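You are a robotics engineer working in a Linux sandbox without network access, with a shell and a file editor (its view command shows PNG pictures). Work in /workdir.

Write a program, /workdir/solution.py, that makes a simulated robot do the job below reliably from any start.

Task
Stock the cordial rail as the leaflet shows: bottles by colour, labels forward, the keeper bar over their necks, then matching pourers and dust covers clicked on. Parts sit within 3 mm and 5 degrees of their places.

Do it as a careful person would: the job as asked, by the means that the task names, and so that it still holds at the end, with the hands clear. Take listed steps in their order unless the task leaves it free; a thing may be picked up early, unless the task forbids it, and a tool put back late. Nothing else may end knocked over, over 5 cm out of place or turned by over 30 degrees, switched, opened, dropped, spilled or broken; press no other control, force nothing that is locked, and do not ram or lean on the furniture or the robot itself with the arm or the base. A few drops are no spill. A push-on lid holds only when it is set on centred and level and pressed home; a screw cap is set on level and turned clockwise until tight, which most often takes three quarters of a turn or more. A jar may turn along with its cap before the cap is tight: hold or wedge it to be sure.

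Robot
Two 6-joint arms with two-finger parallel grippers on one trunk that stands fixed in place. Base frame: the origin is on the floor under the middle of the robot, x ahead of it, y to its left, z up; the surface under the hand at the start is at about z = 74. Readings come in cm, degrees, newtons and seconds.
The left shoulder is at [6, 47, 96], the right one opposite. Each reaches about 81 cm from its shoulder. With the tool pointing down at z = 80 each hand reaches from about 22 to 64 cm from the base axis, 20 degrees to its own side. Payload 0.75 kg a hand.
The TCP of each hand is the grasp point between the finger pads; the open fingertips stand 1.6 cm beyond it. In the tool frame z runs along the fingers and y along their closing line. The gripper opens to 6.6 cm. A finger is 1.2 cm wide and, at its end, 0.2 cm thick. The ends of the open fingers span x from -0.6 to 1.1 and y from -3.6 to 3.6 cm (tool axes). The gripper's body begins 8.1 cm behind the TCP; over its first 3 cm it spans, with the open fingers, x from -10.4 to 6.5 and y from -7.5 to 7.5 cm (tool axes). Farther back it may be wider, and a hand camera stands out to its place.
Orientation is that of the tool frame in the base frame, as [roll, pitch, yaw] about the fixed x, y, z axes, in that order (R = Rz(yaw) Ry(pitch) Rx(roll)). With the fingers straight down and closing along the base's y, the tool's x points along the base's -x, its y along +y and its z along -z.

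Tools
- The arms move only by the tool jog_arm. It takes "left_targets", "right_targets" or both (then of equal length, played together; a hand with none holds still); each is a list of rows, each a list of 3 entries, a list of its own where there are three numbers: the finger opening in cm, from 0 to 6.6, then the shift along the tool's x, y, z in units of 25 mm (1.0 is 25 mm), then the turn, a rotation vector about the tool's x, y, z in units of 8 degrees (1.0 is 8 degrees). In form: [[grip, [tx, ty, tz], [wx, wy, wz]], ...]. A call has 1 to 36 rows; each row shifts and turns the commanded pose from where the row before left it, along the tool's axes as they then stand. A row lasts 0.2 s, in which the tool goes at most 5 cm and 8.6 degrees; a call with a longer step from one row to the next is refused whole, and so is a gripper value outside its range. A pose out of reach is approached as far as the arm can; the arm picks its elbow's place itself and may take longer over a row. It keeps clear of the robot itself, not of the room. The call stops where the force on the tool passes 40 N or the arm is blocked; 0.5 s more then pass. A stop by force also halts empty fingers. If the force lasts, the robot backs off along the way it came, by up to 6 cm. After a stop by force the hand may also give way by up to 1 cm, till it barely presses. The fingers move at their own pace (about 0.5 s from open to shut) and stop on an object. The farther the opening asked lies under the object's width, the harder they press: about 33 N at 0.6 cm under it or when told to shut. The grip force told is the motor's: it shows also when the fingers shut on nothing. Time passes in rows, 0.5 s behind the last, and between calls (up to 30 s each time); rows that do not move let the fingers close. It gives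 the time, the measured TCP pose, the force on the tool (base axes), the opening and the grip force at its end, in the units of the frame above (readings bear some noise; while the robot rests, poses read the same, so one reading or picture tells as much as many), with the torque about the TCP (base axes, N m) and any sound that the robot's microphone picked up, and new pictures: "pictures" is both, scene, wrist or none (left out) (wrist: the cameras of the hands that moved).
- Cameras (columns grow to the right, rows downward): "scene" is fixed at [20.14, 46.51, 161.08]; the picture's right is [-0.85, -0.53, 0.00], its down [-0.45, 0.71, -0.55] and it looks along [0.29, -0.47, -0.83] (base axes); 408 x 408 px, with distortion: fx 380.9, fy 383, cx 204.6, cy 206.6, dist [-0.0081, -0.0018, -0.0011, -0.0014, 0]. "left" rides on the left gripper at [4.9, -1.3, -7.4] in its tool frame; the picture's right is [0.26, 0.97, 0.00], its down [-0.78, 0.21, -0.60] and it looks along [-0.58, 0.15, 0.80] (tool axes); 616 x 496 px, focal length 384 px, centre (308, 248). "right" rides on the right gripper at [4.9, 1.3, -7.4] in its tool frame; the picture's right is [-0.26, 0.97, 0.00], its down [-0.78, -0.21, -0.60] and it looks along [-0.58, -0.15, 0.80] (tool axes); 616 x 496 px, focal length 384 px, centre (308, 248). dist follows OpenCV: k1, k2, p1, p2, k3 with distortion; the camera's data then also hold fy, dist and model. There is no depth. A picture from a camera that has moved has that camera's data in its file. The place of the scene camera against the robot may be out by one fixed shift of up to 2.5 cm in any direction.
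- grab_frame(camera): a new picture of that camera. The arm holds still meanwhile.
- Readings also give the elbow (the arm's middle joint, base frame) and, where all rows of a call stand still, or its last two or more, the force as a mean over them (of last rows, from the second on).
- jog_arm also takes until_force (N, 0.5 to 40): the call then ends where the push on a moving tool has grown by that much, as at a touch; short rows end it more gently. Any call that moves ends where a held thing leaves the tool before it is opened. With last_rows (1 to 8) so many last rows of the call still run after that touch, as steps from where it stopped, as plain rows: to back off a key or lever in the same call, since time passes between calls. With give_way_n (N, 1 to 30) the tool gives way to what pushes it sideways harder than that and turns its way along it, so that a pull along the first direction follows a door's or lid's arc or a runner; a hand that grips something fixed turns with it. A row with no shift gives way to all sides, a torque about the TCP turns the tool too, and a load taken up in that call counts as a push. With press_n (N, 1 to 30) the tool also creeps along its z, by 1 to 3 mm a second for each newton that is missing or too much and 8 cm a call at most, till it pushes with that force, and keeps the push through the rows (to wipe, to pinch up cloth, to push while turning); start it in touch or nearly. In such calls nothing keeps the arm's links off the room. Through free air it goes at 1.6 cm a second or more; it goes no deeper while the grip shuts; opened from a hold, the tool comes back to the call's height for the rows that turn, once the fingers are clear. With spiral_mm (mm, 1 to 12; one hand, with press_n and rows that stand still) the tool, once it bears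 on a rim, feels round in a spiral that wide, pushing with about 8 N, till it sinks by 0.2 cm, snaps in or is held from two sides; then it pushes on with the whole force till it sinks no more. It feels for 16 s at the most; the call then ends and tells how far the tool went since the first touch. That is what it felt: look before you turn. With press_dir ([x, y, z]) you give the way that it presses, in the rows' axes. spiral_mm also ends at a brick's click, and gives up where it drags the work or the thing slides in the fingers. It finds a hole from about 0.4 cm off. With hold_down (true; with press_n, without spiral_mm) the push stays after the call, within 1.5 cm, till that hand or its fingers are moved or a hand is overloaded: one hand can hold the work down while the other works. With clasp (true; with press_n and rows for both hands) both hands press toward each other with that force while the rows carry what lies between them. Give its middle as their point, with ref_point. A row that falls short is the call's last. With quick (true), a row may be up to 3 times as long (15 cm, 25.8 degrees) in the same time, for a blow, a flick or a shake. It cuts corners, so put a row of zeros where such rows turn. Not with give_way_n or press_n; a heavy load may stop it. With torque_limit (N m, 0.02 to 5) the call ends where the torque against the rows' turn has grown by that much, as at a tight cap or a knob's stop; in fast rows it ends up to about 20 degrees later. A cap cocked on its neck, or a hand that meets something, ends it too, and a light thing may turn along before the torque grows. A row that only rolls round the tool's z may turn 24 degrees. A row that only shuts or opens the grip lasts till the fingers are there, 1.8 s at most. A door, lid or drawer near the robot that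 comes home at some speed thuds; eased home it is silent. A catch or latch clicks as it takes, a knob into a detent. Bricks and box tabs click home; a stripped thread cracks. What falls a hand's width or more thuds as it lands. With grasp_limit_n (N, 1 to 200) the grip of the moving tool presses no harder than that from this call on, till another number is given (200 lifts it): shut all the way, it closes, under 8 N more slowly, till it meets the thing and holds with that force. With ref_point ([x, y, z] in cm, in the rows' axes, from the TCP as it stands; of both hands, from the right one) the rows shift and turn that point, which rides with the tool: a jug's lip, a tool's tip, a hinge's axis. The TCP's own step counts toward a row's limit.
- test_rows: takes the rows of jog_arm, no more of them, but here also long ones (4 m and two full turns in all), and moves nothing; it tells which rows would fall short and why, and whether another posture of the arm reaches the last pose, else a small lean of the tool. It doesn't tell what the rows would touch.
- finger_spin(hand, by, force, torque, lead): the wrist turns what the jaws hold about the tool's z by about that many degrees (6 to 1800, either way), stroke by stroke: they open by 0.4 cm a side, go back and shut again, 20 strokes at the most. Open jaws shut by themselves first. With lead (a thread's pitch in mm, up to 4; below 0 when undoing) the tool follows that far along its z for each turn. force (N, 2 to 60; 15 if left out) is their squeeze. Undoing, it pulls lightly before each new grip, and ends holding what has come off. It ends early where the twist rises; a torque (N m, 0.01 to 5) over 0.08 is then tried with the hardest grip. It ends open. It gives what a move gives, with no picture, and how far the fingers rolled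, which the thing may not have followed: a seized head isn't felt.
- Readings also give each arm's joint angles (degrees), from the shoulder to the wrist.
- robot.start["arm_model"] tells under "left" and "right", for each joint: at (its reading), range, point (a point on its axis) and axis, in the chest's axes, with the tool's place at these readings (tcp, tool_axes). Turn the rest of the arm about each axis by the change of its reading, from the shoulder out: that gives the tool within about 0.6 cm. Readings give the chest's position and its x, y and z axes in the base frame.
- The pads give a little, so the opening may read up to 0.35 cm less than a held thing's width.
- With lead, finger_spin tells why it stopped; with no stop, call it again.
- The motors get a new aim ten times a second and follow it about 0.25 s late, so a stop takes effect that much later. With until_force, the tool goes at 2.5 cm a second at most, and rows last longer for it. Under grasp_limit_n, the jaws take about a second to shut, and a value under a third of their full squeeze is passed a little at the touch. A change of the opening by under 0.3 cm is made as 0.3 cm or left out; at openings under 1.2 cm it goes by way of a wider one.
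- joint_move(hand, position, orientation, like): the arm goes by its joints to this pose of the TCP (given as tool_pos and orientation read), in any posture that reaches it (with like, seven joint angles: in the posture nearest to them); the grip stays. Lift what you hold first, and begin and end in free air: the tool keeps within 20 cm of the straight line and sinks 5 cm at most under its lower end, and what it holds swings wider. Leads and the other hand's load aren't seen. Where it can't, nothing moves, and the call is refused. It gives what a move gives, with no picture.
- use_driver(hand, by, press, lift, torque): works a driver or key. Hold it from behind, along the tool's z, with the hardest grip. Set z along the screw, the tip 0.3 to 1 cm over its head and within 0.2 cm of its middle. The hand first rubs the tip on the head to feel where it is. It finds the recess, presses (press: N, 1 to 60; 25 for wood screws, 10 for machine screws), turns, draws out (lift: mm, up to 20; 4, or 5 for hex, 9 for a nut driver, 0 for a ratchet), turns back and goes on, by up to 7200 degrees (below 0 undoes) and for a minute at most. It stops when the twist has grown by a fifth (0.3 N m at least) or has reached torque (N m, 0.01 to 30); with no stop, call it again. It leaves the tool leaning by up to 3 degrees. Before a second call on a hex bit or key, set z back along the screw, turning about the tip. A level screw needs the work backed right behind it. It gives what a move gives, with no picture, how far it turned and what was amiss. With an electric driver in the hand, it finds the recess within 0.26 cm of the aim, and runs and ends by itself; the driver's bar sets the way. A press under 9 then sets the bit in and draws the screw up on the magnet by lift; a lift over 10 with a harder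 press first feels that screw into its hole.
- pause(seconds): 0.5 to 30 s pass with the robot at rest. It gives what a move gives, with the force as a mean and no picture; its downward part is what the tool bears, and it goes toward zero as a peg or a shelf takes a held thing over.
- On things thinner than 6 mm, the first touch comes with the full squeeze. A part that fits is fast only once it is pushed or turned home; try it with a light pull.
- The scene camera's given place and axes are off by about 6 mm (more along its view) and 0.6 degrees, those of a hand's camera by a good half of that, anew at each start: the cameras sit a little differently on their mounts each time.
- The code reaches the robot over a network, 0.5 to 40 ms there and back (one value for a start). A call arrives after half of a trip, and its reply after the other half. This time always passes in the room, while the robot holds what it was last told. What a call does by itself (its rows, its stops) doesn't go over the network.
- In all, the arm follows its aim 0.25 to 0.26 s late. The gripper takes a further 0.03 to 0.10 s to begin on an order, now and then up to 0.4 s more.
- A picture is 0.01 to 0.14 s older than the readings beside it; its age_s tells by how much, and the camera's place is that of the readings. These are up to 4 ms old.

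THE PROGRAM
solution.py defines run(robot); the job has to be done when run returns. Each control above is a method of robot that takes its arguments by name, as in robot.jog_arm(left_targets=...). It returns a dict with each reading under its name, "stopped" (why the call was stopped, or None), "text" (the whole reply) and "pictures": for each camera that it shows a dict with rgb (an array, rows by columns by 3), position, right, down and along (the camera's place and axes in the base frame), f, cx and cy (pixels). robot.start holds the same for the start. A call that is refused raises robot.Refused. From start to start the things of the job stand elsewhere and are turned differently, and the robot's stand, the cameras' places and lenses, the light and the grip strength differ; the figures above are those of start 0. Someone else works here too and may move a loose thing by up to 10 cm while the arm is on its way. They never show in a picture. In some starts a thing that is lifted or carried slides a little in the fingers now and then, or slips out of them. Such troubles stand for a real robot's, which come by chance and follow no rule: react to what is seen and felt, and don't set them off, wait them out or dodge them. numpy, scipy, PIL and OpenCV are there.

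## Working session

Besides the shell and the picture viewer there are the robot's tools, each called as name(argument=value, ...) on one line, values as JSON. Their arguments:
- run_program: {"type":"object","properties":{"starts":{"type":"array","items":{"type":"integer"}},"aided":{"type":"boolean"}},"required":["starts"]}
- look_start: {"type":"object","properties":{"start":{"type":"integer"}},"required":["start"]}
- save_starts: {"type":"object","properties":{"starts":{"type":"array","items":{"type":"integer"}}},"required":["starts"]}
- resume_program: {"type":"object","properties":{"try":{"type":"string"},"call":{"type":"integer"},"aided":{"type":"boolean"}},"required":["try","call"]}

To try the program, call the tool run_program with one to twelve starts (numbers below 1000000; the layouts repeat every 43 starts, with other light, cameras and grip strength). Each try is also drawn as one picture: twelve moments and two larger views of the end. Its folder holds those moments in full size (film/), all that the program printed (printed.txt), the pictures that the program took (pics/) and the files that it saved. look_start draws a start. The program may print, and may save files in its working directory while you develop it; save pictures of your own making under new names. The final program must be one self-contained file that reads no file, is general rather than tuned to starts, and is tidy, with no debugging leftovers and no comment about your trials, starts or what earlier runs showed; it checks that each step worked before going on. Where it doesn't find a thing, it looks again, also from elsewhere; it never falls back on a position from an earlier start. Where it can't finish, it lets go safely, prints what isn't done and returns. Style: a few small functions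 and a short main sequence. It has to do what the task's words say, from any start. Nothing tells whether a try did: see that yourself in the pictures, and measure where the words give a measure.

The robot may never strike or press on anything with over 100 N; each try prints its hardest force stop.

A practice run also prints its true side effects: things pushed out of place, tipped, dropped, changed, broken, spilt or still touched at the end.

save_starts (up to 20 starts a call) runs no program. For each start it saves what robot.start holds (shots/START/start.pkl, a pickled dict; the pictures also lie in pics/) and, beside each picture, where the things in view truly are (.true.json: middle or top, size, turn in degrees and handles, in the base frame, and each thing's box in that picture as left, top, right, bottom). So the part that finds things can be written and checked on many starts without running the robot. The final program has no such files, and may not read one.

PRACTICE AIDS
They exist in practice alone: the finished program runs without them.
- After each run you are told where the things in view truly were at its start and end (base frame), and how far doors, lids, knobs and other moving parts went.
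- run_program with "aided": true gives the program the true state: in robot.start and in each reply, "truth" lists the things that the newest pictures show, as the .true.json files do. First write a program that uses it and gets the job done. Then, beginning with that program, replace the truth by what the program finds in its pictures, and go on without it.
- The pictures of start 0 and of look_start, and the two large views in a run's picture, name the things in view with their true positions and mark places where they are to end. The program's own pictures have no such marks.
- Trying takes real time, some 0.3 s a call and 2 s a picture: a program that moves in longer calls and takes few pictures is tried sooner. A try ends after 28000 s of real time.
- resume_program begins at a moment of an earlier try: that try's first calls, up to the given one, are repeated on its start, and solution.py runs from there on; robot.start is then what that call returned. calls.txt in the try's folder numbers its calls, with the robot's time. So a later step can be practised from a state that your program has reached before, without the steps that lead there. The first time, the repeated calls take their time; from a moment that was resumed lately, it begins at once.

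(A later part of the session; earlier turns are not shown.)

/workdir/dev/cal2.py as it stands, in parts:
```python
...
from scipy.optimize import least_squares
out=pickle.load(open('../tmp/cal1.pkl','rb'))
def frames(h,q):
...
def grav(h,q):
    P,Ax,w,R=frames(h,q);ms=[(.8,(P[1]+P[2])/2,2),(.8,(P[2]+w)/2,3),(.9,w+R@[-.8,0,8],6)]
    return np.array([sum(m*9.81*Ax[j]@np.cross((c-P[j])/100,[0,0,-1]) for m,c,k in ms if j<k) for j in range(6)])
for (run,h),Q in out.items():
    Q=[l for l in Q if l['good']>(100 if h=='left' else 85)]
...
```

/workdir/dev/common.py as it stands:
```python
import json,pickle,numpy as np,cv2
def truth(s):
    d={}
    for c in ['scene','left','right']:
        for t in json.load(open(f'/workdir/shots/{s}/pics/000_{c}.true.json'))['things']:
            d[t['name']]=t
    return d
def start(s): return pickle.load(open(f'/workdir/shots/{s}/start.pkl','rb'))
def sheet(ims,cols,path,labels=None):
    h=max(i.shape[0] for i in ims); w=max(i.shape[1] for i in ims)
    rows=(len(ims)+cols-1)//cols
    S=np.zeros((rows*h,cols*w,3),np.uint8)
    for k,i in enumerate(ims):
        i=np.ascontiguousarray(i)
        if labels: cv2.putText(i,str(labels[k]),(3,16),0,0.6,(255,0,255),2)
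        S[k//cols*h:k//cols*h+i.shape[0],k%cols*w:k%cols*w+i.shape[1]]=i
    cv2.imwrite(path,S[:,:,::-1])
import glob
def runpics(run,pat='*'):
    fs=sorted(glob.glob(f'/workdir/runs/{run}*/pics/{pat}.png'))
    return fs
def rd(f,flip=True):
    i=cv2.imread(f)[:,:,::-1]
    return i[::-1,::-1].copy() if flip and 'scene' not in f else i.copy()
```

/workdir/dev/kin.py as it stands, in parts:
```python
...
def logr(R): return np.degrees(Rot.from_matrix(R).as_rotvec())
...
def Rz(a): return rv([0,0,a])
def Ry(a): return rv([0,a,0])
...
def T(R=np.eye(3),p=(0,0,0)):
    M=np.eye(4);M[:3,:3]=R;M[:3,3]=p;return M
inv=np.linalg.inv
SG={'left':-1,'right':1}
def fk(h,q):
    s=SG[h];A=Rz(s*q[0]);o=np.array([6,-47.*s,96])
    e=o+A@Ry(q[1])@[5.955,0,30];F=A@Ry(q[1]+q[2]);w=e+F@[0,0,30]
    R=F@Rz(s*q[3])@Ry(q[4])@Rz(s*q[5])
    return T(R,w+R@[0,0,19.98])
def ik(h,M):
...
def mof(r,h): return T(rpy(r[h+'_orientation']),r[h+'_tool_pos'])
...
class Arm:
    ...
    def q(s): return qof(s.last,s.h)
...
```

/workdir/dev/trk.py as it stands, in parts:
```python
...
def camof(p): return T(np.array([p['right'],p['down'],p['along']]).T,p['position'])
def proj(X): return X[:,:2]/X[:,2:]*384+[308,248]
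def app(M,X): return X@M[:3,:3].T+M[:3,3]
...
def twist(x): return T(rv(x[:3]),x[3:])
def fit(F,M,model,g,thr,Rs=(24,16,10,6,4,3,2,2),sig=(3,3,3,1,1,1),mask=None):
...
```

View /workdir/tmp/a.png

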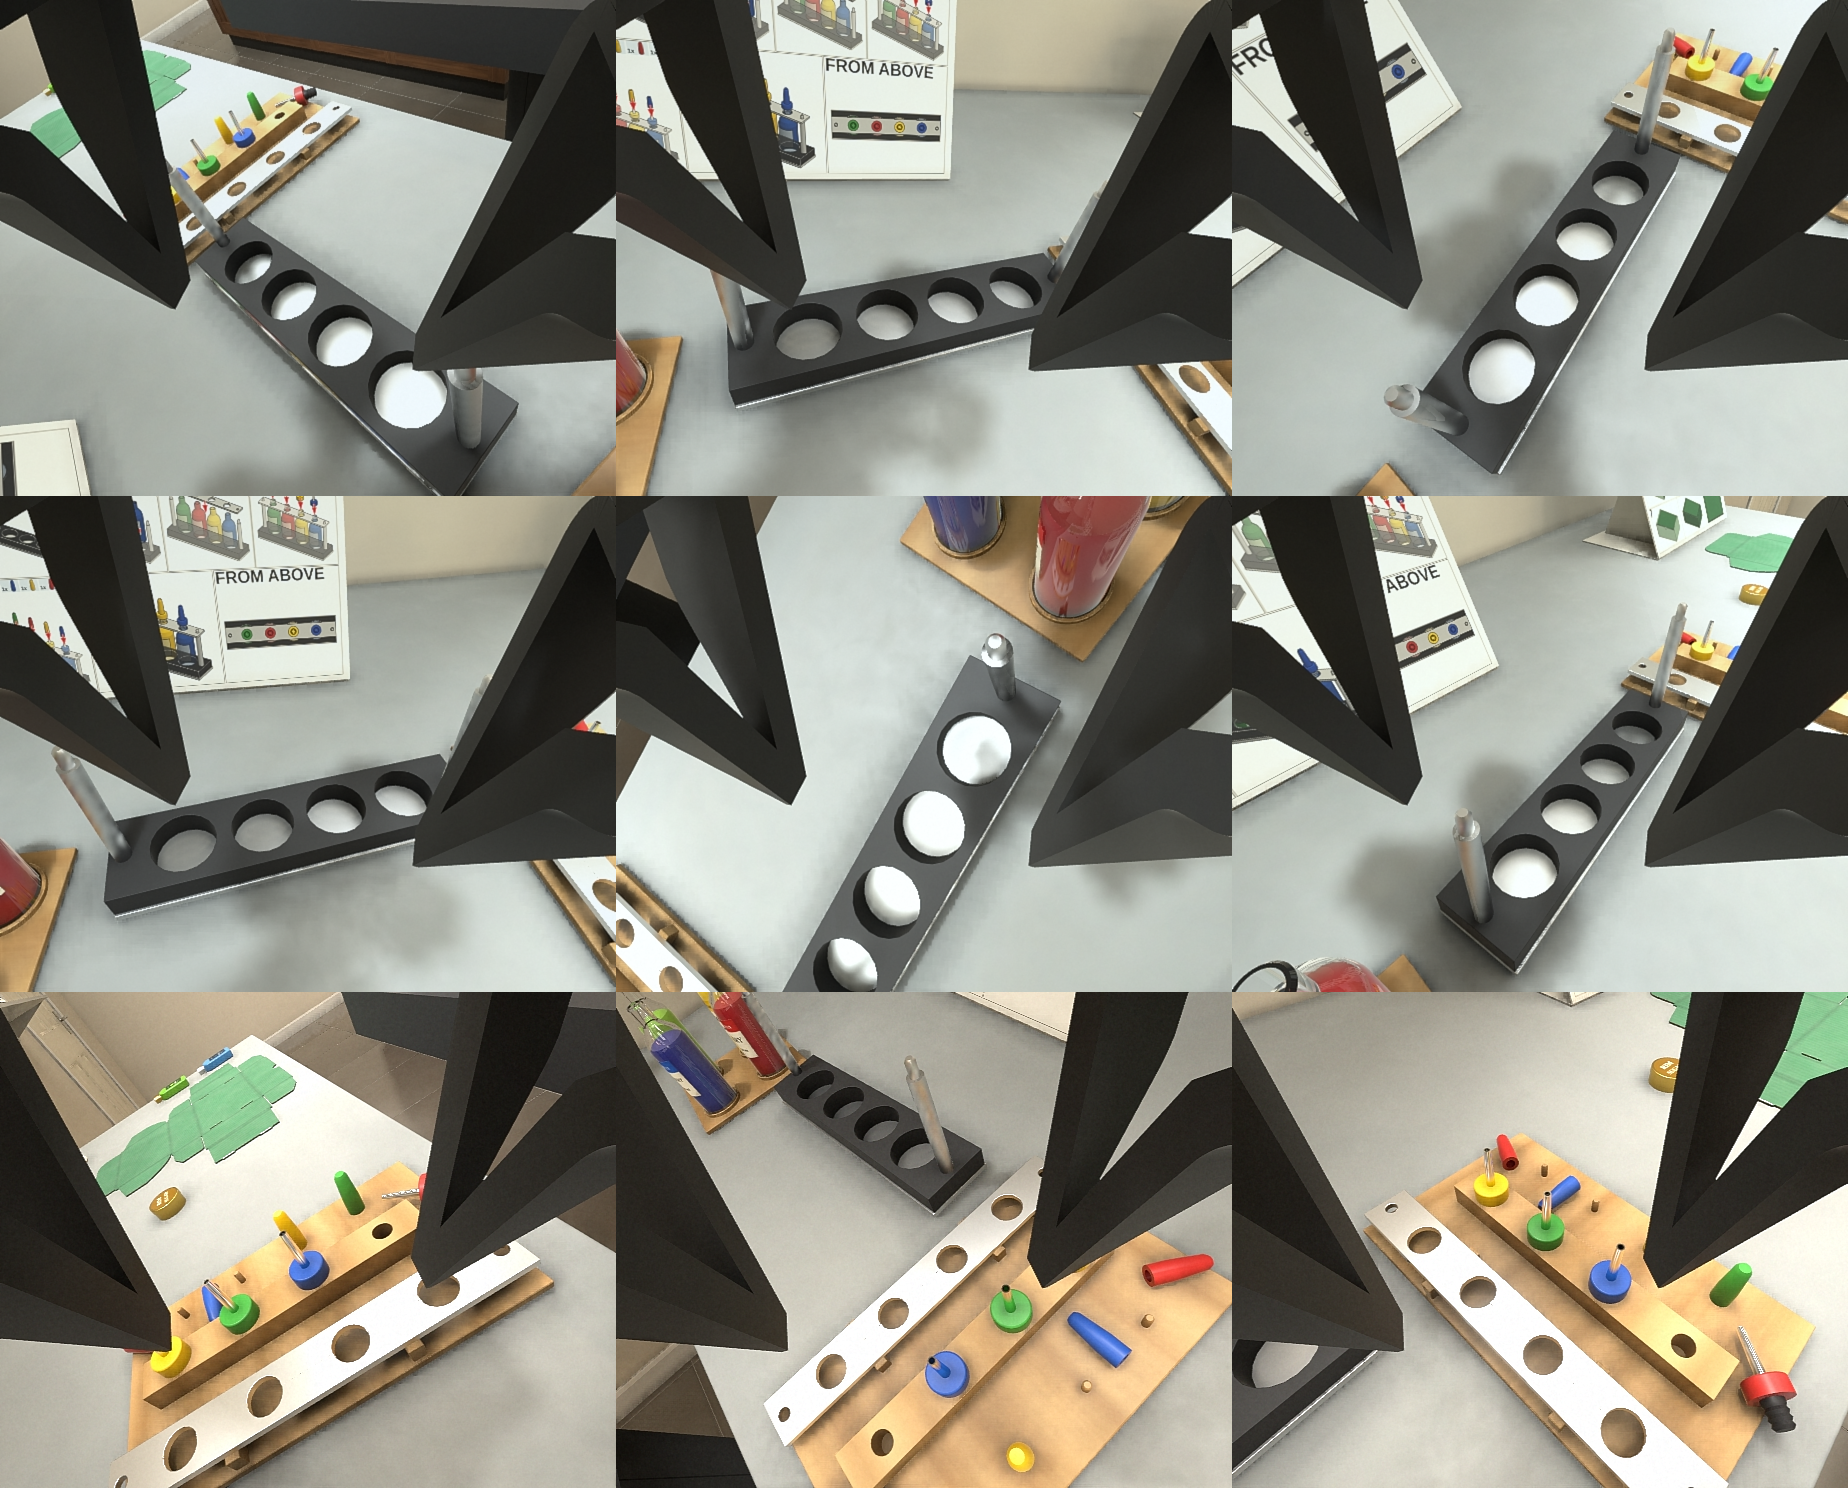

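```bash
cd /workdir/dev; python3 -c "
from common import *
from trk import *
ims=[]
for run,names in (('24',['yellow pourer','red dust cover','blue pourer','green dust cover']),('1',['green pourer','red pourer','yellow pourer','yellow dust cover']),('34',['cherry cordial bottle','lemon cordial bottle','blueberry cordial bottle','apple cordial bottle'])):
  log=pickle.load(open(f'../runs/009_start{run}/log.pkl','rb'));tr=truth(int(run))
  for n in names:
    l=[l for l in log if l.get('tag')==n][0];X=app(inv(camof(l['pic'])),np.array([tr[n]['centre']])+[0,0,3*('bottle' in n)]);c=proj(X)[0];w=int(384*(7 if 'bottle' in n else 4.5)/X[0,2])
    im=cv2.getRectSubPix(l['pic']['rgb'],(2*w,2*w),tuple(map(float,c)));ims.append(cv2.resize(im,(440,440),interpolation=cv2.INTER_CUBIC)[::-1,::-1])
sheet(ims,4,'../tmp/c.png')" && echo ok
```

```text
ok
```

View /workdir/tmp/c.png

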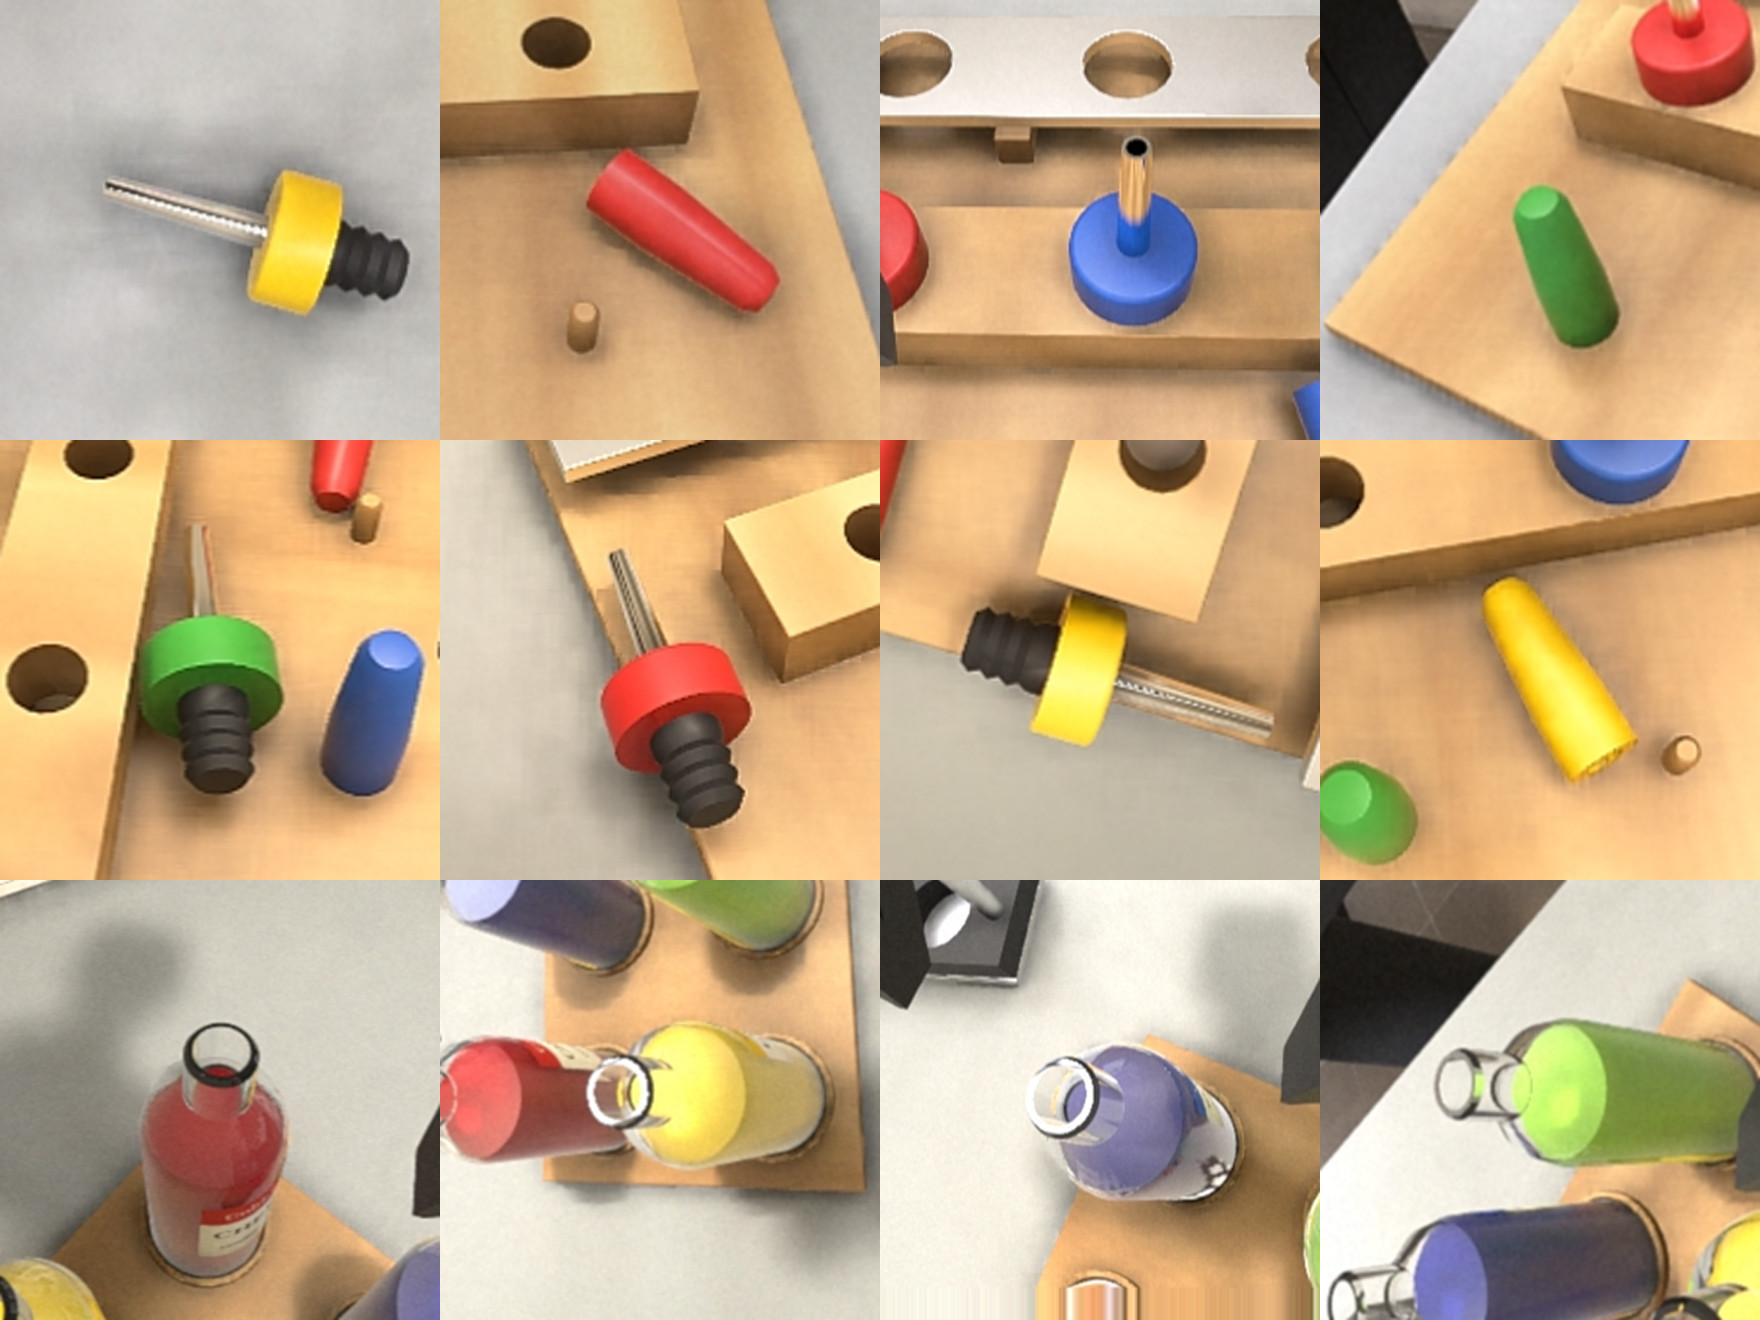

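```bash
cd /workdir/dev; cat > cal3.py <<'E'
from trk import *
from common import *
out={}
G={'rail':(rail,[2.5,.4,2.5,6.2,14.8,3.4],lum,.1,'cordial rail',74),'bar':(bar,[.5,1.25,6.2,.485,13.7,14.68,1.865],woody,.04,'keeper bar',76.25)}
nom={'left':np.array([1.2,0,.5,-2.55,-.7,1.8]),'right':np.array([-2.2,0,.1,4,1.4,-.4])}
for run in ('24','1','34'):
  log=pickle.load(open(f'../runs/009_start{run}/log.pkl','rb'))
  for h in SG:
    Q=[]
    for l in log:
        if l.get('tag') not in G or l['h']!=h: continue
        model,g,feat,thr,name,z=G[l['tag']];t=[t for t in l['truth'] if t['name']==name]
        if not t or t[0]['centre'][0]==51.0: continue
        t=t[0];W=T(Rz(t['yaw']),t['centre'][:2]+[z]);F=feat(l['pic']['rgb']);M0=mof(l['r'],h)
        c=[]
        for k in(0,1):
          M=inv(fk(h,ik(h,M0)+k*nom[h])@inv(M0)@camof(l['pic']))@W
          c+=[fit(F,M@T(p=(dx,dy,0)),model,g,thr) for dx,dy in((0,0),(1,0),(-1,0),(0,1),(0,-1))]
        M=max(c,key=lambda a:a[1].sum())[0];M,good,tg,n,vis,r=fit(F,M,model,g,thr,Rs=(3,2,2),sig=(30,)*6)
        l['X']=model(g,inv(M)[:3,3])[0][good];l['tg']=tg[good];l['n']=n[good];l['W']=W;l['key']=(name,tuple(t['centre']));l['M']=M
        l['C0']=inv(M0)@camof(l['pic']);l['pic']=None
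        if good.sum()>(85 if l['tag']=='rail' else 80): Q.append(l)
    print(run,h,len(Q));out[run,h]=Q
pickle.dump(out,open('../tmp/cal3.pkl','wb'))
E
python3 cal3.py; cat > cal4.py <<'E'
from trk import *
from scipy.optimize import least_squares
exec(open('cal2.py').read().split('for (run,h)')[0].replace('cal1.pkl','cal3.pkl'))
def fkx(h,q,x):
    s=SG[h];M=T(p=[6,-47*s,96])@twist(x[1])@T(Rz(s*q[0]))@twist(x[2]*[1,0,0,1,1,0])@T(Ry(q[1]))@T(p=[5.955,0,30])@twist(x[3]*[1,0,1,0,0,1])@T(Ry(q[2]))@T(p=[0,0,30])@T(Rz(s*q[3]))@twist(x[4]*[1,0,0,1,1,1])@T(Ry(q[4]))@twist(x[5]*[1,0,0,1,1,0])@T(Rz(s*q[5]))@T(p=[0,0,19.98])
    return M
for (run,h),Q in out.items():
    keys=sorted(set(l['key'] for l in Q))
    for l in Q:
        X=l['X'];f=lambda x:((proj(app(l['M']@twist(x),X))-l['tg'])*l['n']).sum(1);r=f(np.zeros(6));J=np.array([(f(e*1e-3)-r)/1e-3 for e in np.eye(6)]).T
        l['cov']=inv(J.T@J)*.6**2+np.diag([.03]*3+[.01]*3)**2;l['L']=np.linalg.cholesky(inv(l['cov'])).T
        l['q']=ik(h,mof(l['r'],h));l['tau']=grav(h,l['q']);l['lag']=ik(h,l['cmd'])-l['q']
    print(run,h,'meas sd',np.median([np.sqrt(np.diag(l['cov'])) for l in Q],0))
    for name,use in(('off+cam',[]),('+sag',[7]),('+base',[1]),('+base+sag',[1,7]),('+base+sag+lag',[1,7,9]),('+base+sag+sign',[1,7,8]),('+base+sin',[1,10,11]),('dh+sag',[1,2,3,4,5,7])):
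        act=[0,6]+use
        def full(y):
            x=np.zeros((12,6));x[act]=y[:len(act)*6].reshape(-1,6);return x,y[len(act)*6:].reshape(-1,3)
        def res(y,show=False):
            x,o=full(y);R=[]
            for l in Q:
                qr=np.radians(l['q']);dq=x[0]+x[7]*l['tau']+x[8]*np.tanh(l['tau']/.05)+x[9]*l['lag']+x[10]*np.sin(qr)+x[11]*np.cos(qr);k=o[keys.index(l['key'])]
                C=fkx(h,l['q']+dq,x)@l['C0']@twist(x[6]);D=inv(l['M'])@inv(C)@l['W']@T(Rz(k[2]),[k[0],k[1],0]);e=np.r_[logr(D[:3,:3]),D[:3,3]]
                R.append(e if show else l['L']@e)
            if show: return np.array(R)
            return np.r_[np.ravel(R),x[0]/3,x[6]/.4,np.ravel(x[use])/1,np.ravel(o/[.05,.05,.3])]
        s=least_squares(res,np.zeros(len(act)*6+3*len(keys)),loss='soft_l1',f_scale=2,max_nfev=8);r=res(s.x,True);x,o=full(s.x)
        print('  ',name,'cost %.0f'%s.cost,'rms',np.sqrt((r**2).mean(0)), *([x[0],x[1],x[7]] if name=='+base+sag' else []))
E
python3 cal4.py
```

```text
24 left 22
24 right 28
1 left 24
1 right 32
34 left 24
34 right 31
24 left meas sd [0.21 0.15 0.08 0.01 0.02 0.04]
   off+cam cost 791 rms [0.92 0.5  0.35 0.14 0.12 0.11]
   +sag cost 1503 rms [1.02 0.75 0.81 0.16 0.16 0.12]
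   +base cost 619 rms [0.89 0.42 0.49 0.08 0.09 0.1 ]
   +base+sag cost 1845 rms [1.05 0.79 1.19 0.14 0.15 0.11] [ 0.24  0.07 -0.01 -0.2  -0.21 -0.47] [ 0.18  0.01 -0.24  0.2   0.06 -0.28] [-0.    0.03 -0.03  0.04  0.04  0.  ]
   +base+sag+lag cost 791 rms [0.96 0.58 0.47 0.1  0.12 0.11]
   +base+sag+sign cost 1779 rms [1.03 0.79 1.1  0.15 0.15 0.16]
   +base+sin cost 445 rms [0.9  0.42 0.26 0.06 0.07 0.09]
   dh+sag cost 1793 rms [1.04 0.8  1.01 0.21 0.14 0.13]
24 right meas sd [0.29 0.21 0.15 0.03 0.04 0.07]
   off+cam cost 907 rms [1.4  0.38 0.38 0.12 0.15 0.1 ]
   +sag cost 1888 rms [1.59 0.5  0.49 0.29 0.21 0.21]
   +base cost 924 rms [1.29 0.38 0.43 0.21 0.15 0.13]
   +base+sag cost 685 rms [1.36 0.42 0.43 0.1  0.15 0.14] [-0.24 -0.06 -0.01  2.77 -0.34 -0.5 ] [ 0.02  0.23 -0.24  0.26 -0.23  0.06] [-0.   -0.    0.04  0.19 -0.02  0.01]
   +base+sag+lag cost 2827 rms [1.82 0.61 0.57 0.41 0.29 0.35]
   +base+sag+sign cost 1510 rms [1.44 0.34 0.49 0.22 0.17 0.19]
   +base+sin cost 741 rms [1.31 0.37 0.37 0.13 0.19 0.17]
   dh+sag cost 3332 rms [2.03 0.91 0.71 0.41 0.38 0.37]
1 left meas sd [0.21 0.14 0.08 0.02 0.02 0.03]
   off+cam cost 1986 rms [1.22 0.47 0.25 0.26 0.26 0.25]
   +sag cost 1071 rms [0.84 0.27 0.14 0.13 0.07 0.19]
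   +base cost 1783 rms [1.06 0.33 0.24 0.24 0.25 0.27]
   +base+sag cost 2288 rms [0.65 0.25 0.41 0.17 0.2  0.38] [ 0.29  0.04 -0.04 -1.95 -0.14 -0.17] [ 0.41 -0.03 -0.29  0.03 -0.12 -0.14] [ 0.   -0.02 -0.03  0.13  0.07  0.  ]
   +base+sag+lag cost 1768 rms [1.   0.28 0.3  0.18 0.16 0.23]
   +base+sag+sign cost 1531 rms [0.73 0.33 0.7  0.16 0.17 0.12]
   +base+sin cost 1222 rms [0.87 0.25 0.2  0.18 0.16 0.18]
   dh+sag cost 3251 rms [1.82 0.66 1.21 0.24 0.27 0.32]
1 right meas sd [0.21 0.17 0.11 0.02 0.03 0.05]
   off+cam cost 2878 rms [0.86 0.35 1.56 0.12 0.12 0.21]
   +sag cost 6452 rms [1.14 2.22 2.31 0.15 0.2  0.22]
   +base cost 2227 rms [0.83 0.53 0.99 0.15 0.14 0.2 ]
   +base+sag cost 9424 rms [1.49 2.83 3.27 0.22 0.27 0.33] [-0.22  0.   -0.01  0.72 -0.25  0.52] [ 0.17  0.18 -0.22 -0.13  0.03 -0.03] [-0.    0.06 -0.11  0.02 -0.1  -0.  ]
   +base+sag+lag cost 10350 rms [1.74 3.09 3.7  0.25 0.31 0.4 ]
   +base+sag+sign cost 3926 rms [0.73 1.34 1.22 0.17 0.16 0.23]
   +base+sin cost 2692 rms [0.71 1.07 0.72 0.2  0.27 0.18]
   dh+sag cost 6781 rms [1.18 2.34 2.68 0.2  0.2  0.17]
34 left meas sd [0.23 0.15 0.08 0.03 0.02 0.05]
   off+cam cost 1709 rms [0.75 0.64 0.73 0.21 0.12 0.1 ]
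   +sag cost 2041 rms [0.99 0.79 1.4  0.08 0.11 0.14]
   +base cost 709 rms [0.58 0.37 0.36 0.06 0.07 0.12]
   +base+sag cost 3799 rms [1.43 1.03 2.61 0.13 0.21 0.22] [-0.02  0.   -0.04  0.64 -0.09  0.39] [-0.14  0.15  0.02 -0.15 -0.2  -0.08] [-0.    0.05 -0.11  0.02  0.01 -0.  ]
   +base+sag+lag cost 4487 rms [1.65 1.18 3.08 0.13 0.28 0.25]
   +base+sag+sign cost 653 rms [0.51 0.29 0.44 0.06 0.06 0.14]
   +base+sin cost 1294 rms [0.63 0.54 1.04 0.06 0.06 0.09]
   dh+sag cost 928 rms [0.53 0.4  0.51 0.1  0.06 0.08]
34 right meas sd [0.2  0.15 0.11 0.01 0.02 0.03]
   off+cam cost 930 rms [0.57 0.38 0.19 0.06 0.05 0.15]
   +sag cost 3406 rms [0.87 0.93 0.75 0.39 0.19 0.26]
   +base cost 1530 rms [0.69 0.39 0.24 0.16 0.07 0.21]
   +base+sag cost 1702 rms [0.58 0.48 0.39 0.2  0.11 0.16] [ 0.17  0.06 -0.   -1.5  -1.13  0.31] [-0.28 -0.01  0.17 -0.34  0.25 -0.28] [-0.    0.06 -0.14  0.15 -0.23  0.01]
   +base+sag+lag cost 1710 rms [0.61 0.48 0.41 0.22 0.11 0.15]
   +base+sag+sign cost 3175 rms [0.79 0.84 0.72 0.39 0.17 0.25]
   +base+sin cost 798 rms [0.78 0.42 0.31 0.04 0.09 0.09]
   dh+sag cost 3403 rms [1.19 1.08 0.93 0.37 0.2  0.17]
```

```bash
cd /workdir/dev; cat >> trk.py <<'E'
class S: pass
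def gn(res,y,nimg=0,its=5):
    for it in range(its):
        r=res(y);J=np.array([(res(y+e*1e-4)-r)/1e-4 for e in np.eye(len(y))]).T;w=np.ones(len(r))
        if it>0 and nimg: w[:6*nimg]=np.repeat(1/(1+(r[:6*nimg].reshape(-1,6)**2).sum(1)/30),6)
        y=y-np.linalg.solve(J.T@(J*w[:,None]),J.T@(w*r))
    s=S();s.x=y;r=res(y);s.cost=np.median((r[:6*nimg].reshape(-1,6)**2).sum(1)) if nimg else r@r;return s
E
sed -i "s/s=least_squares(res,np.zeros(len(act)\*6+3\*len(keys)),loss='soft_l1',f_scale=2,max_nfev=8)/s=gn(res,np.zeros(len(act)*6+3*len(keys)),len(Q))/; s/'cost %.0f'/'chi2 %.1f'/; s/np.sqrt((r\*\*2).mean(0))/1.48*np.median(abs(r),0)/" cal4.py; python3 cal4.py
```

```text
24 left meas sd [0.21 0.15 0.08 0.01 0.02 0.04]
   off+cam chi2 28.8 rms [1.09 0.17 0.18 0.02 0.03 0.05]
   +sag chi2 24.1 rms [1.03 0.19 0.19 0.02 0.03 0.05]
   +base chi2 17.6 rms [0.85 0.26 0.15 0.02 0.02 0.04]
   +base+sag chi2 16.2 rms [0.96 0.24 0.14 0.02 0.03 0.04] [-0.11  1.04  0.34  0.15 -1.1  -3.14] [ 0.37 -0.73  0.01 -0.13 -0.16  0.32] [ 0.   -0.01  0.03  0.27  0.28  0.57]
   +base+sag+lag chi2 16.2 rms [0.96 0.23 0.15 0.02 0.02 0.04]
   +base+sag+sign chi2 16.3 rms [0.95 0.23 0.14 0.01 0.03 0.04]
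   +base+sin chi2 16.7 rms [0.89 0.22 0.14 0.02 0.02 0.03]
   dh+sag chi2 13.7 rms [0.89 0.21 0.15 0.01 0.03 0.04]
24 right meas sd [0.29 0.21 0.15 0.03 0.04 0.07]
   off+cam chi2 20.8 rms [0.97 0.25 0.14 0.09 0.1  0.16]
   +sag chi2 18.3 rms [1.08 0.22 0.12 0.05 0.09 0.13]
   +base chi2 18.0 rms [1.33 0.24 0.18 0.08 0.11 0.16]
   +base+sag chi2 16.1 rms [1.21 0.22 0.16 0.06 0.1  0.16] [-0.65 -0.74 -0.16  3.04 -0.81 -1.1 ] [-0.43  0.21 -0.07  0.14 -0.28  0.32] [ 0.    0.02  0.22  0.02 -0.31  1.12]
   +base+sag+lag chi2 16.2 rms [1.16 0.23 0.13 0.06 0.11 0.16]
   +base+sag+sign chi2 15.6 rms [1.22 0.24 0.15 0.06 0.1  0.16]
   +base+sin chi2 16.6 rms [1.21 0.27 0.15 0.07 0.12 0.17]
   dh+sag chi2 11.7 rms [0.72 0.21 0.09 0.06 0.1  0.11]
1 left meas sd [0.21 0.14 0.08 0.02 0.02 0.03]
   off+cam chi2 6.1 rms [0.38 0.06 0.05 0.01 0.02 0.03]
   +sag chi2 4.8 rms [0.32 0.08 0.04 0.01 0.01 0.02]
   +base chi2 2.0 rms [0.15 0.08 0.01 0.01 0.01 0.03]
   +base+sag chi2 1.9 rms [0.14 0.08 0.02 0.01 0.01 0.02] [ 1.1   0.22 -0.02 -2.54 -0.25 -0.23] [ 0.14 -0.2  -0.12  0.19  0.09 -0.53] [ 0.   -0.01  0.   -0.14 -0.11  0.51]
   +base+sag+lag chi2 1.8 rms [0.13 0.08 0.02 0.01 0.01 0.02]
   +base+sag+sign chi2 1.9 rms [0.14 0.08 0.02 0.01 0.01 0.02]
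   +base+sin chi2 1.6 rms [0.14 0.09 0.02 0.01 0.01 0.02]
   dh+sag chi2 1.2 rms [0.13 0.06 0.02 0.01 0.01 0.01]
1 right meas sd [0.21 0.17 0.11 0.02 0.03 0.05]
   off+cam chi2 27.4 rms [0.98 0.49 0.31 0.09 0.14 0.23]
   +sag chi2 28.1 rms [1.01 0.45 0.25 0.08 0.15 0.18]
   +base chi2 30.8 rms [0.94 0.62 0.41 0.1  0.15 0.2 ]
   +base+sag chi2 25.9 rms [0.88 0.53 0.31 0.08 0.14 0.17] [-0.47  0.29 -1.15  2.47 -0.71  4.97] [-0.04 -0.54 -0.05  0.05 -0.27 -0.05] [ 0.   -0.01  0.38  0.22  0.02  0.46]
   +base+sag+lag chi2 23.0 rms [0.88 0.5  0.33 0.08 0.11 0.17]
   +base+sag+sign chi2 26.0 rms [0.87 0.56 0.32 0.07 0.14 0.18]
   +base+sin chi2 24.9 rms [0.89 0.65 0.45 0.09 0.15 0.19]
   dh+sag chi2 12.2 rms [0.52 0.39 0.18 0.06 0.08 0.16]
34 left meas sd [0.23 0.15 0.08 0.03 0.02 0.05]
   off+cam chi2 24.1 rms [0.85 0.14 0.21 0.05 0.04 0.07]
   +sag chi2 17.0 rms [0.71 0.2  0.17 0.04 0.05 0.04]
   +base chi2 10.4 rms [0.54 0.29 0.23 0.05 0.03 0.07]
   +base+sag chi2 10.1 rms [0.53 0.27 0.2  0.04 0.04 0.07] [-0.74 -0.84 -0.17  1.68 -0.22  2.85] [ 0.19  0.62  0.08 -0.59 -0.2  -0.62] [ 0.    0.01 -0.08  0.12  0.05  2.31]
   +base+sag+lag chi2 10.4 rms [0.53 0.28 0.2  0.05 0.04 0.06]
   +base+sag+sign chi2 10.3 rms [0.49 0.25 0.18 0.04 0.04 0.06]
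   +base+sin chi2 8.6 rms [0.44 0.18 0.07 0.04 0.04 0.05]
   dh+sag chi2 9.2 rms [0.42 0.27 0.18 0.05 0.04 0.06]
34 right meas sd [0.2  0.15 0.11 0.01 0.02 0.03]
   off+cam chi2 15.8 rms [0.63 0.14 0.15 0.02 0.04 0.02]
   +sag chi2 19.4 rms [0.67 0.2  0.16 0.02 0.05 0.07]
   +base chi2 32.3 rms [0.79 0.3  0.14 0.02 0.03 0.08]
   +base+sag chi2 19.7 rms [0.64 0.15 0.08 0.02 0.04 0.06] [ 0.94 -1.72 -0.28 -2.27 -1.6   2.28] [-1.17  0.5   0.1  -0.19  0.35 -0.12] [ 0.    0.08  0.21 -0.39 -0.66 -1.65]
   +base+sag+lag chi2 18.2 rms [0.64 0.15 0.07 0.02 0.04 0.06]
   +base+sag+sign chi2 19.3 rms [0.63 0.17 0.06 0.02 0.04 0.06]
   +base+sin chi2 18.9 rms [0.73 0.17 0.12 0.01 0.02 0.08]
   dh+sag chi2 18.8 rms [0.67 0.19 0.1  0.02 0.03 0.06]
```

```bash
cd /workdir/dev; cat > cal5.py <<'E'
exec(open('cal4.py').read().split('for (run,h)')[0]+open('cal4.py').read().split("for (run,h)")[1][:0]) if 0 else None
src=open('cal4.py').read()
src=src.replace("for (run,h),Q in out.items():\n    keys","for (run,h),Q in [(k,out[k]) for k in [('24','left'),('34','left')]]:\n    keys")
a=src.index("for name,use in(");b=src.index("\n",a)
src=src[:a]+"for name,use in(('+base',[1]),):"+src[b:]
src+='''
        for l,e in zip(Q,r):
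            q=l['q']+x[0];C=fkx(h,q,x)@l['C0']@twist(x[6]);k=o[keys.index(l['key'])];Ct=l['W']@T(Rz(k[2]),[k[0],k[1],0])@inv(l['M'])
            dq=ik(h,Ct@inv(C)@fk(h,q))-q
            print(np.round(q),len(l['X']),'e',e[:3],'dq',dq,'tau',l['tau'][3:],'lag',l['lag'][3:])
'''
exec(src)
E
python3 cal5.py
```

```text
24 left meas sd [0.21 0.15 0.08 0.01 0.02 0.04]
   +base chi2 17.6 rms [0.85 0.26 0.15 0.02 0.02 0.04]
[  6.  44.  61.  52.  87. 107.] 151 e [-0.68  0.37  0.24] dq [ 0.37 -0.84  0.78 -0.57 -0.73  0.32] tau [-0.5  -0.16 -0.03] lag [ 0.55  0.02 -0.47]
[ 31.  38.  58.  -8.  98. -83.] 140 e [-0.51  0.06  0.17] dq [ 0.29  0.31 -0.55 -0.35  0.54  0.44] tau [ 0.03 -0.16  0.02] lag [ 0.08 -0.04  0.2 ]
[ 32.  27.  75.  -4.  82. -54.] 133 e [-0.29  0.09 -0.02] dq [ 0.22  0.15 -0.27 -0.28  0.24  0.24] tau [-0.01 -0.01  0.  ] lag [-0.06 -0.22  0.58]
[40. 23. 77.  2. 88.  9.] 146 e [ 0.16 -0.65 -0.18] dq [-0.49  0.36 -0.94  0.44  0.98 -0.73] tau [-0.   -0.04 -0.  ] lag [-0.03  0.01  0.45]
[ 35. -13. 125.  20.  46.  28.] 135 e [ 0.03 -0.08 -0.02] dq [-0.11  0.05 -0.07  0.13  0.12 -0.16] tau [-0.12  0.29  0.03] lag [ 0.38 -0.19 -0.58]
[ 27.  15.  92.   5.  69. -60.] 150 e [ 0.04  0.08 -0.01] dq [-0.02 -0.13  0.16  0.   -0.12 -0.04] tau [-0.11  0.08 -0.  ] lag [ 0.1  -0.16 -0.14]
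[  28.  -20.  139.  -21.   15. -111.] 166 e [-0.22 -0.03  0.08] dq [ 0.4  -0.   -0.23 -1.15  0.54  1.27] tau [ 0.01  0.45 -0.04] lag [-0.95 -0.29  1.17]
[ 29.  -5. 122.  37.  30.  93.] 134 e [-0.88 -0.22 -0.08] dq [ 0.73  0.48 -1.24 -2.83  0.64  3.  ] tau [-0.15  0.26  0.02] lag [ 0.16  0.03 -0.1 ]
[ 39.  10.  92.   1.  77. -10.] 158 e [-0.25 -0.25 -0.12] dq [ 0.01  0.47 -0.78 -0.03  0.66 -0.1 ] tau [-0.01  0.09  0.  ] lag [-0.23  0.17 -0.29]
[ 28.  14.  82.   0.  86. -58.] 151 e [-0.78  0.07 -0.  ] dq [ 0.72  0.48 -1.04 -0.68  0.89  0.79] tau [-0.06  0.01  0.  ] lag [ 0.02  0.36 -0.39]
[38. 31. 66.  2. 96.  5.] 182 e [ 0.81 -0.34 -0.09] dq [-0.64 -0.64  0.69  0.65 -0.29 -0.84] tau [-0.01 -0.09 -0.  ] lag [0.07 0.38 0.58]
[ 28.  36.  62.   2.  90. -96.] 124 e [ 0.1  -0.01 -0.03] dq [-0.07 -0.08  0.15  0.08 -0.11 -0.12] tau [-0.09 -0.1   0.01] lag [ 0.11 -0.2  -0.38]
[ -2.  16. 100.  47.  54. 162.] 110 e [0.17 0.14 0.22] dq [-0.19 -0.3   0.56  0.41 -0.24 -0.41] tau [-0.39 -0.05 -0.04] lag [ 0.35  0.21 -0.23]
[ 19.  10.  97.   8.  69. -68.] 109 e [ 0.03 -0.18 -0.15] dq [-0.21  0.13 -0.38  0.1   0.46 -0.32] tau [-0.15  0.07  0.  ] lag [ 0.13  0.27 -0.32]
[  40.   34.   59.   -9.   77. -166.] 87 e [ 1.72 -0.4   0.18] dq [-1.25 -1.57  2.51  1.71 -1.95 -0.91] tau [0.09 0.06 0.01] lag [-0.07 -0.13  0.07]
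[ 27.  21.  68.  -7.  94. -82.] 149 e [-0.71 -0.17 -0.09] dq [ 0.52  0.94 -1.78 -0.52  1.38  0.25] tau [ 0.02 -0.03  0.  ] lag [0.21 0.38 0.13]
[ 42.  41.  49.   1.  85. 121.] 98 e [ 1.41 -0.29  0.39] dq [-0.9  -1.37  2.09  1.27 -1.48 -0.56] tau [0.05 0.02 0.  ] lag [ 0.05 -0.16  0.25]
[ 49.  -1. 111.   1.  50.  67.] 146 e [ 0.63 -0.21  0.07] dq [-0.32 -0.85  0.48  0.8   0.02 -0.56] tau [0.05 0.27 0.02] lag [ 0.19  0.26 -0.34]
[ 28.   2. 105.  16.  43. 160.] 99 e [-1.04 -0.44 -0.2 ] dq [ 0.63  1.03 -2.01 -1.64  1.68  1.55] tau [-0.12  0.28 -0.01] lag [0.2  0.22 0.1 ]
[ 41.  44.  43.  10. 107.  37.] 145 e [ 1.6  -0.24  0.2 ] dq [-0.92 -2.04  3.23  1.07 -1.95 -1.07] tau [-0.07 -0.11 -0.  ] lag [-0.   -0.07 -0.47]
[  28.   -1.  114.   -4.   42. -107.] 153 e [ 0.08 -0.18 -0.18] dq [-0.3   0.2  -0.25  0.53  0.13 -0.77] tau [-0.03  0.28 -0.03] lag [-0.08  0.3  -0.24]
[ 42.  43.  51.  -4.  81. 155.] 135 e [0.93 0.03 0.08] dq [-0.44 -1.25  2.11  0.67 -1.56 -0.3 ] tau [ 0.08 -0.    0.01] lag [-0.07  0.46  0.28]
34 left meas sd [0.23 0.15 0.08 0.03 0.02 0.05]
   +base chi2 10.4 rms [0.54 0.29 0.23 0.05 0.03 0.07]
[ 41.  34.  57. -10.  75. -85.] 139 e [ 0.4   0.27 -0.15] dq [ 0.35  0.39 -0.76 -0.48  0.56  0.11] tau [ 0.07  0.15 -0.02] lag [-0.06 -0.25  0.14]
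[  23.   29.   69.   13.   60. -118.] 134 e [ 0.37  0.24 -0.28] dq [ 0.16  0.1  -0.77 -0.5   0.68  0.1 ] tau [-0.18  0.2  -0.03] lag [ 0.32 -0.35 -0.38]
[ 35.  32.  62.  -0.  81. -66.] 150 e [ 0.47  0.08 -0.07] dq [ 0.37 -0.19  0.17 -0.5  -0.05  0.33] tau [-0.05  0.07 -0.01] lag [-0.13  0.18  0.18]
[45. 32. 52.  1. 95.  5.] 155 e [-1.33  0.39  0.23] dq [-1.09  1.58 -3.17  1.26  2.25 -0.62] tau [ 0.    0.06 -0.  ] lag [ 0.11 -0.23  0.27]
[49. 16. 88. -3. 62. 24.] 146 e [-0.36  0.21  0.19] dq [-0.21  0.16 -0.6   0.39  0.68 -0.15] tau [ 0.07  0.21 -0.  ] lag [-0.3  -0.29  0.47]
[ 33.  34.  55.   1.  82. -88.] 144 e [ 0.52  0.31 -0.22] dq [ 0.38  0.21 -0.75 -0.63  0.63  0.16] tau [-0.07  0.09 -0.01] lag [-0.08 -0.06 -0.01]
[ 37.  36.  44.   2. 100. -38.] 189 e [ 0.22  0.84 -0.08] dq [ 0.31  2.23 -4.9  -0.46  3.4   0.21] tau [-0.04  0.03  0.  ] lag [0.11 0.29 0.42]
[56. 43. 45. -7. 87. 60.] 155 e [0.04 0.07 0.11] dq [ 0.06  0.21 -0.44 -0.05  0.32  0.14] tau [ 0.16  0.07 -0.  ] lag [-0.02  0.04  0.31]
[  38.   22.   81.   -2.   39. -155.] 152 e [ 1.03  0.1  -0.13] dq [ 0.81 -0.24  0.28 -1.95 -0.2   1.44] tau [ 0.    0.36 -0.01] lag [-0.33 -0.37 -0.03]
[ 14.  30.  81.  57.  52. 138.] 147 e [ 0.23  0.25 -0.23] dq [ 0.14  0.15 -0.71 -0.75  0.3   0.66] tau [-0.43 -0.02 -0.04] lag [ 0.39 -0.09 -0.4 ]
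[ 47.  18.  78. -18.  74. -53.] 188 e [-0.11  0.18 -0.03] dq [-0.07  0.29 -0.61  0.15  0.46 -0.27] tau [ 0.17  0.14 -0.02] lag [-0.34 -0.14 -0.25]
[54. 38. 45. -3. 92. 49.] 169 e [-0.31  0.04  0.12] dq [-0.22  0.25 -0.57  0.31  0.38 -0.08] tau [ 0.1   0.09 -0.  ] lag [-0.06 -0.07  0.31]
[  41.   21.   79.  -10.   54. -102.] 145 e [ 0.72  0.26 -0.15] dq [ 0.59  0.08 -0.32 -1.03  0.42  0.61] tau [ 0.06  0.26 -0.02] lag [-0.38 -0.17  0.02]
[ 56.  26.  69. -10.  79.  22.] 153 e [-0.35  0.23  0.18] dq [-0.2   0.33 -0.95  0.39  0.83 -0.19] tau [ 0.16  0.12 -0.01] lag [ 0.11 -0.17  0.2 ]
[ 39.  20.  87.  -6.  51. -64.] 138 e [ 0.07 -0.01 -0.07] dq [ 0.05 -0.03  0.1  -0.08 -0.1   0.02] tau [ 0.01  0.26 -0.03] lag [-0.16 -0.08  0.35]
[ 18.  17.  92.  26.  61. -69.] 104 e [ 0.06  0.08 -0.06] dq [-0.04 -0.12 -0.12 -0.15  0.26  0.07] tau [-0.29  0.1   0.  ] lag [-0.01 -0.18  0.18]
[44. 35. 61.  2. 80. -9.] 149 e [-0.54 -0.06  0.16] dq [-0.36  0.27 -0.57  0.56  0.36 -0.23] tau [-0.02  0.1   0.  ] lag [-0.05  0.37  0.04]
[52. 12. 92. -3. 60. 19.] 143 e [-0.31  0.22  0.23] dq [-0.11  0.13 -0.71  0.31  0.82  0.01] tau [ 0.06  0.24 -0.  ] lag [-0.07 -0.18  0.21]
[ 42.  37.  43.   1. 101.  -9.] 143 e [-0.95  0.5   0.2 ] dq [-0.66  2.1  -4.09  0.83  2.7  -0.23] tau [-0.01  0.03  0.  ] lag [-0.12  0.23 -0.23]
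[ 60.  32.  60. -12.  84.  41.] 150 e [-0.08  0.15  0.18] dq [ 0.04  0.25 -0.72  0.09  0.64  0.08] tau [ 0.21  0.08 -0.01] lag [-0.33 -0.38  0.61]
[47. 32. 54.  6. 90. 30.] 158 e [-0.98  0.34  0.24] dq [-0.77  1.1  -2.3   0.96  1.72 -0.26] tau [-0.02  0.1   0.01] lag [ 0.24  0.21 -0.2 ]
[59. 35. 54. -9. 82. 52.] 165 e [0.01 0.02 0.04] dq [ 0.01  0.03 -0.08 -0.01  0.07  0.04] tau [ 0.18  0.15 -0.  ] lag [-0.16 -0.18  0.22]
[ 49.  28.  74.  -2.  47. 134.] 161 e [-0.7   0.12  0.09] dq [-0.5   0.29 -0.77  1.1   0.67 -0.76] tau [0.08 0.31 0.03] lag [-0.16 -0.12  0.42]
[  37.   13.   93.   -6.   44. -105.] 151 e [ 0.62  0.19 -0.16] dq [ 0.53 -0.09 -0.1  -1.04  0.24  0.73] tau [ 0.    0.31 -0.03] lag [-0.28 -0.31  0.41]
```

```bash
cd /workdir/dev; python3 -c "
from common import *
for s in (0,1,3,24,34,7,9,12):
    for c in('left','right'):
        p=start(s)['pictures'][c];print(s,c,{k:v for k,v in p.items() if k not in('rgb','position','right','down','along','age_s')},p['rgb'].shape)
"
```

```text
0 left {'f': 384.0, 'cx': 308.0, 'cy': 248.0} (496, 616, 3)
0 right {'f': 384.0, 'cx': 308.0, 'cy': 248.0} (496, 616, 3)
1 left {'f': 384.0, 'cx': 308.0, 'cy': 248.0} (496, 616, 3)
1 right {'f': 384.0, 'cx': 308.0, 'cy': 248.0} (496, 616, 3)
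3 left {'f': 384.0, 'cx': 308.0, 'cy': 248.0} (496, 616, 3)
3 right {'f': 384.0, 'cx': 308.0, 'cy': 248.0} (496, 616, 3)
24 left {'f': 384.0, 'cx': 308.0, 'cy': 248.0} (496, 616, 3)
24 right {'f': 384.0, 'cx': 308.0, 'cy': 248.0} (496, 616, 3)
34 left {'f': 384.0, 'cx': 308.0, 'cy': 248.0} (496, 616, 3)
34 right {'f': 384.0, 'cx': 308.0, 'cy': 248.0} (496, 616, 3)
7 left {'f': 384.0, 'cx': 308.0, 'cy': 248.0} (496, 616, 3)
7 right {'f': 384.0, 'cx': 308.0, 'cy': 248.0} (496, 616, 3)
9 left {'f': 384.0, 'cx': 308.0, 'cy': 248.0} (496, 616, 3)
9 right {'f': 384.0, 'cx': 308.0, 'cy': 248.0} (496, 616, 3)
12 left {'f': 384.0, 'cx': 308.0, 'cy': 248.0} (496, 616, 3)
12 right {'f': 384.0, 'cx': 308.0, 'cy': 248.0} (496, 616, 3)
```

```bash
cd /workdir/dev; cat > cal6.py <<'E'
from trk import *
out=pickle.load(open('../tmp/cal3.pkl','rb'))
def proj2(X,g):
    u=X[:,:2]/X[:,2:];r2=(u*u).sum(1,keepdims=True)
    return u*(1+g[3]*r2)*384*(1+g[0])+[308+g[1],248+g[2]]
for (run,h),Q in out.items():
  Q=[l for l in Q if l['tag']=='rail']
  for use in([],[4],[0,1,2,3,4]):
    A=np.eye(5)*1e-6;b=np.zeros(5);c=0;n=0
    for l in Q:
        f=lambda x,g:((proj2(app(l['M']@twist(x),l['X']),g)-l['tg'])*l['n']).sum(1)+g[4]
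        z=np.zeros(6);g=np.zeros(5);r=f(z,g);Jx=np.array([(f(e*1e-3,g)-r)/1e-3 for e in np.eye(6)]).T;Jg=np.array([(f(z,e*1e-4)-r)/1e-4 for e in np.eye(5)]).T
        r=r-Jx@np.linalg.lstsq(Jx,r,rcond=None)[0];Pj=Jg-Jx@np.linalg.lstsq(Jx,Jg,rcond=None)[0];A+=Pj.T@Pj;b+=Pj.T@r;c+=r@r;n+=len(r)
    g=np.zeros(5)
    if use: g[use]=-np.linalg.solve(A[np.ix_(use,use)],b[use])
    print(run,h,np.round(g,4).tolist(),'rms %.3f'%np.sqrt((c+2*b@g+g@A@g)/n))
E
python3 cal6.py; python3 -c "
from common import *
ims=[]
for run in('24','1','34'):
  log=pickle.load(open(f'../runs/009_start{run}/log.pkl','rb'))
  for h in('left','right'):
    l=[l for l in log if l.get('tag')=='rail' and l['h']==h][3];ims.append(cv2.resize(l['pic']['rgb'][::-1,::-1][200:440,160:460],None,fx=2,fy=2,interpolation=cv2.INTER_NEAREST))
sheet(ims,3,'../tmp/c.png')"
```

```text
24 left [0.0, 0.0, 0.0, 0.0, 0.0] rms 0.246
24 left [0.0, 0.0, 0.0, 0.0, -0.2671] rms 0.165
24 left [-0.0097, 0.0028, -1.4808, -0.0041, -0.2645] rms 0.162
24 right [0.0, 0.0, 0.0, 0.0, 0.0] rms 0.134
24 right [0.0, 0.0, 0.0, 0.0, 0.0501] rms 0.130
24 right [-0.0129, -0.6812, -3.297, 0.0003, 0.0596] rms 0.128
1 left [0.0, 0.0, 0.0, 0.0, 0.0] rms 0.136
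1 left [0.0, 0.0, 0.0, 0.0, 0.033] rms 0.133
1 left [0.0003, -0.4353, 0.5051, -0.0032, 0.0348] rms 0.133
1 right [0.0, 0.0, 0.0, 0.0, 0.0] rms 0.165
1 right [0.0, 0.0, 0.0, 0.0, 0.1367] rms 0.132
1 right [-0.0033, -1.0653, -0.3886, -0.0038, 0.1463] rms 0.130
34 left [0.0, 0.0, 0.0, 0.0, 0.0] rms 0.190
34 left [0.0, 0.0, 0.0, 0.0, -0.1843] rms 0.133
34 left [-0.004, -0.2685, 0.5568, -0.0055, -0.1714] rms 0.132
34 right [0.0, 0.0, 0.0, 0.0, 0.0] rms 0.172
34 right [0.0, 0.0, 0.0, 0.0, -0.1602] rms 0.124
34 right [-0.0069, 0.6459, -0.6272, -0.003, -0.1603] rms 0.122
```

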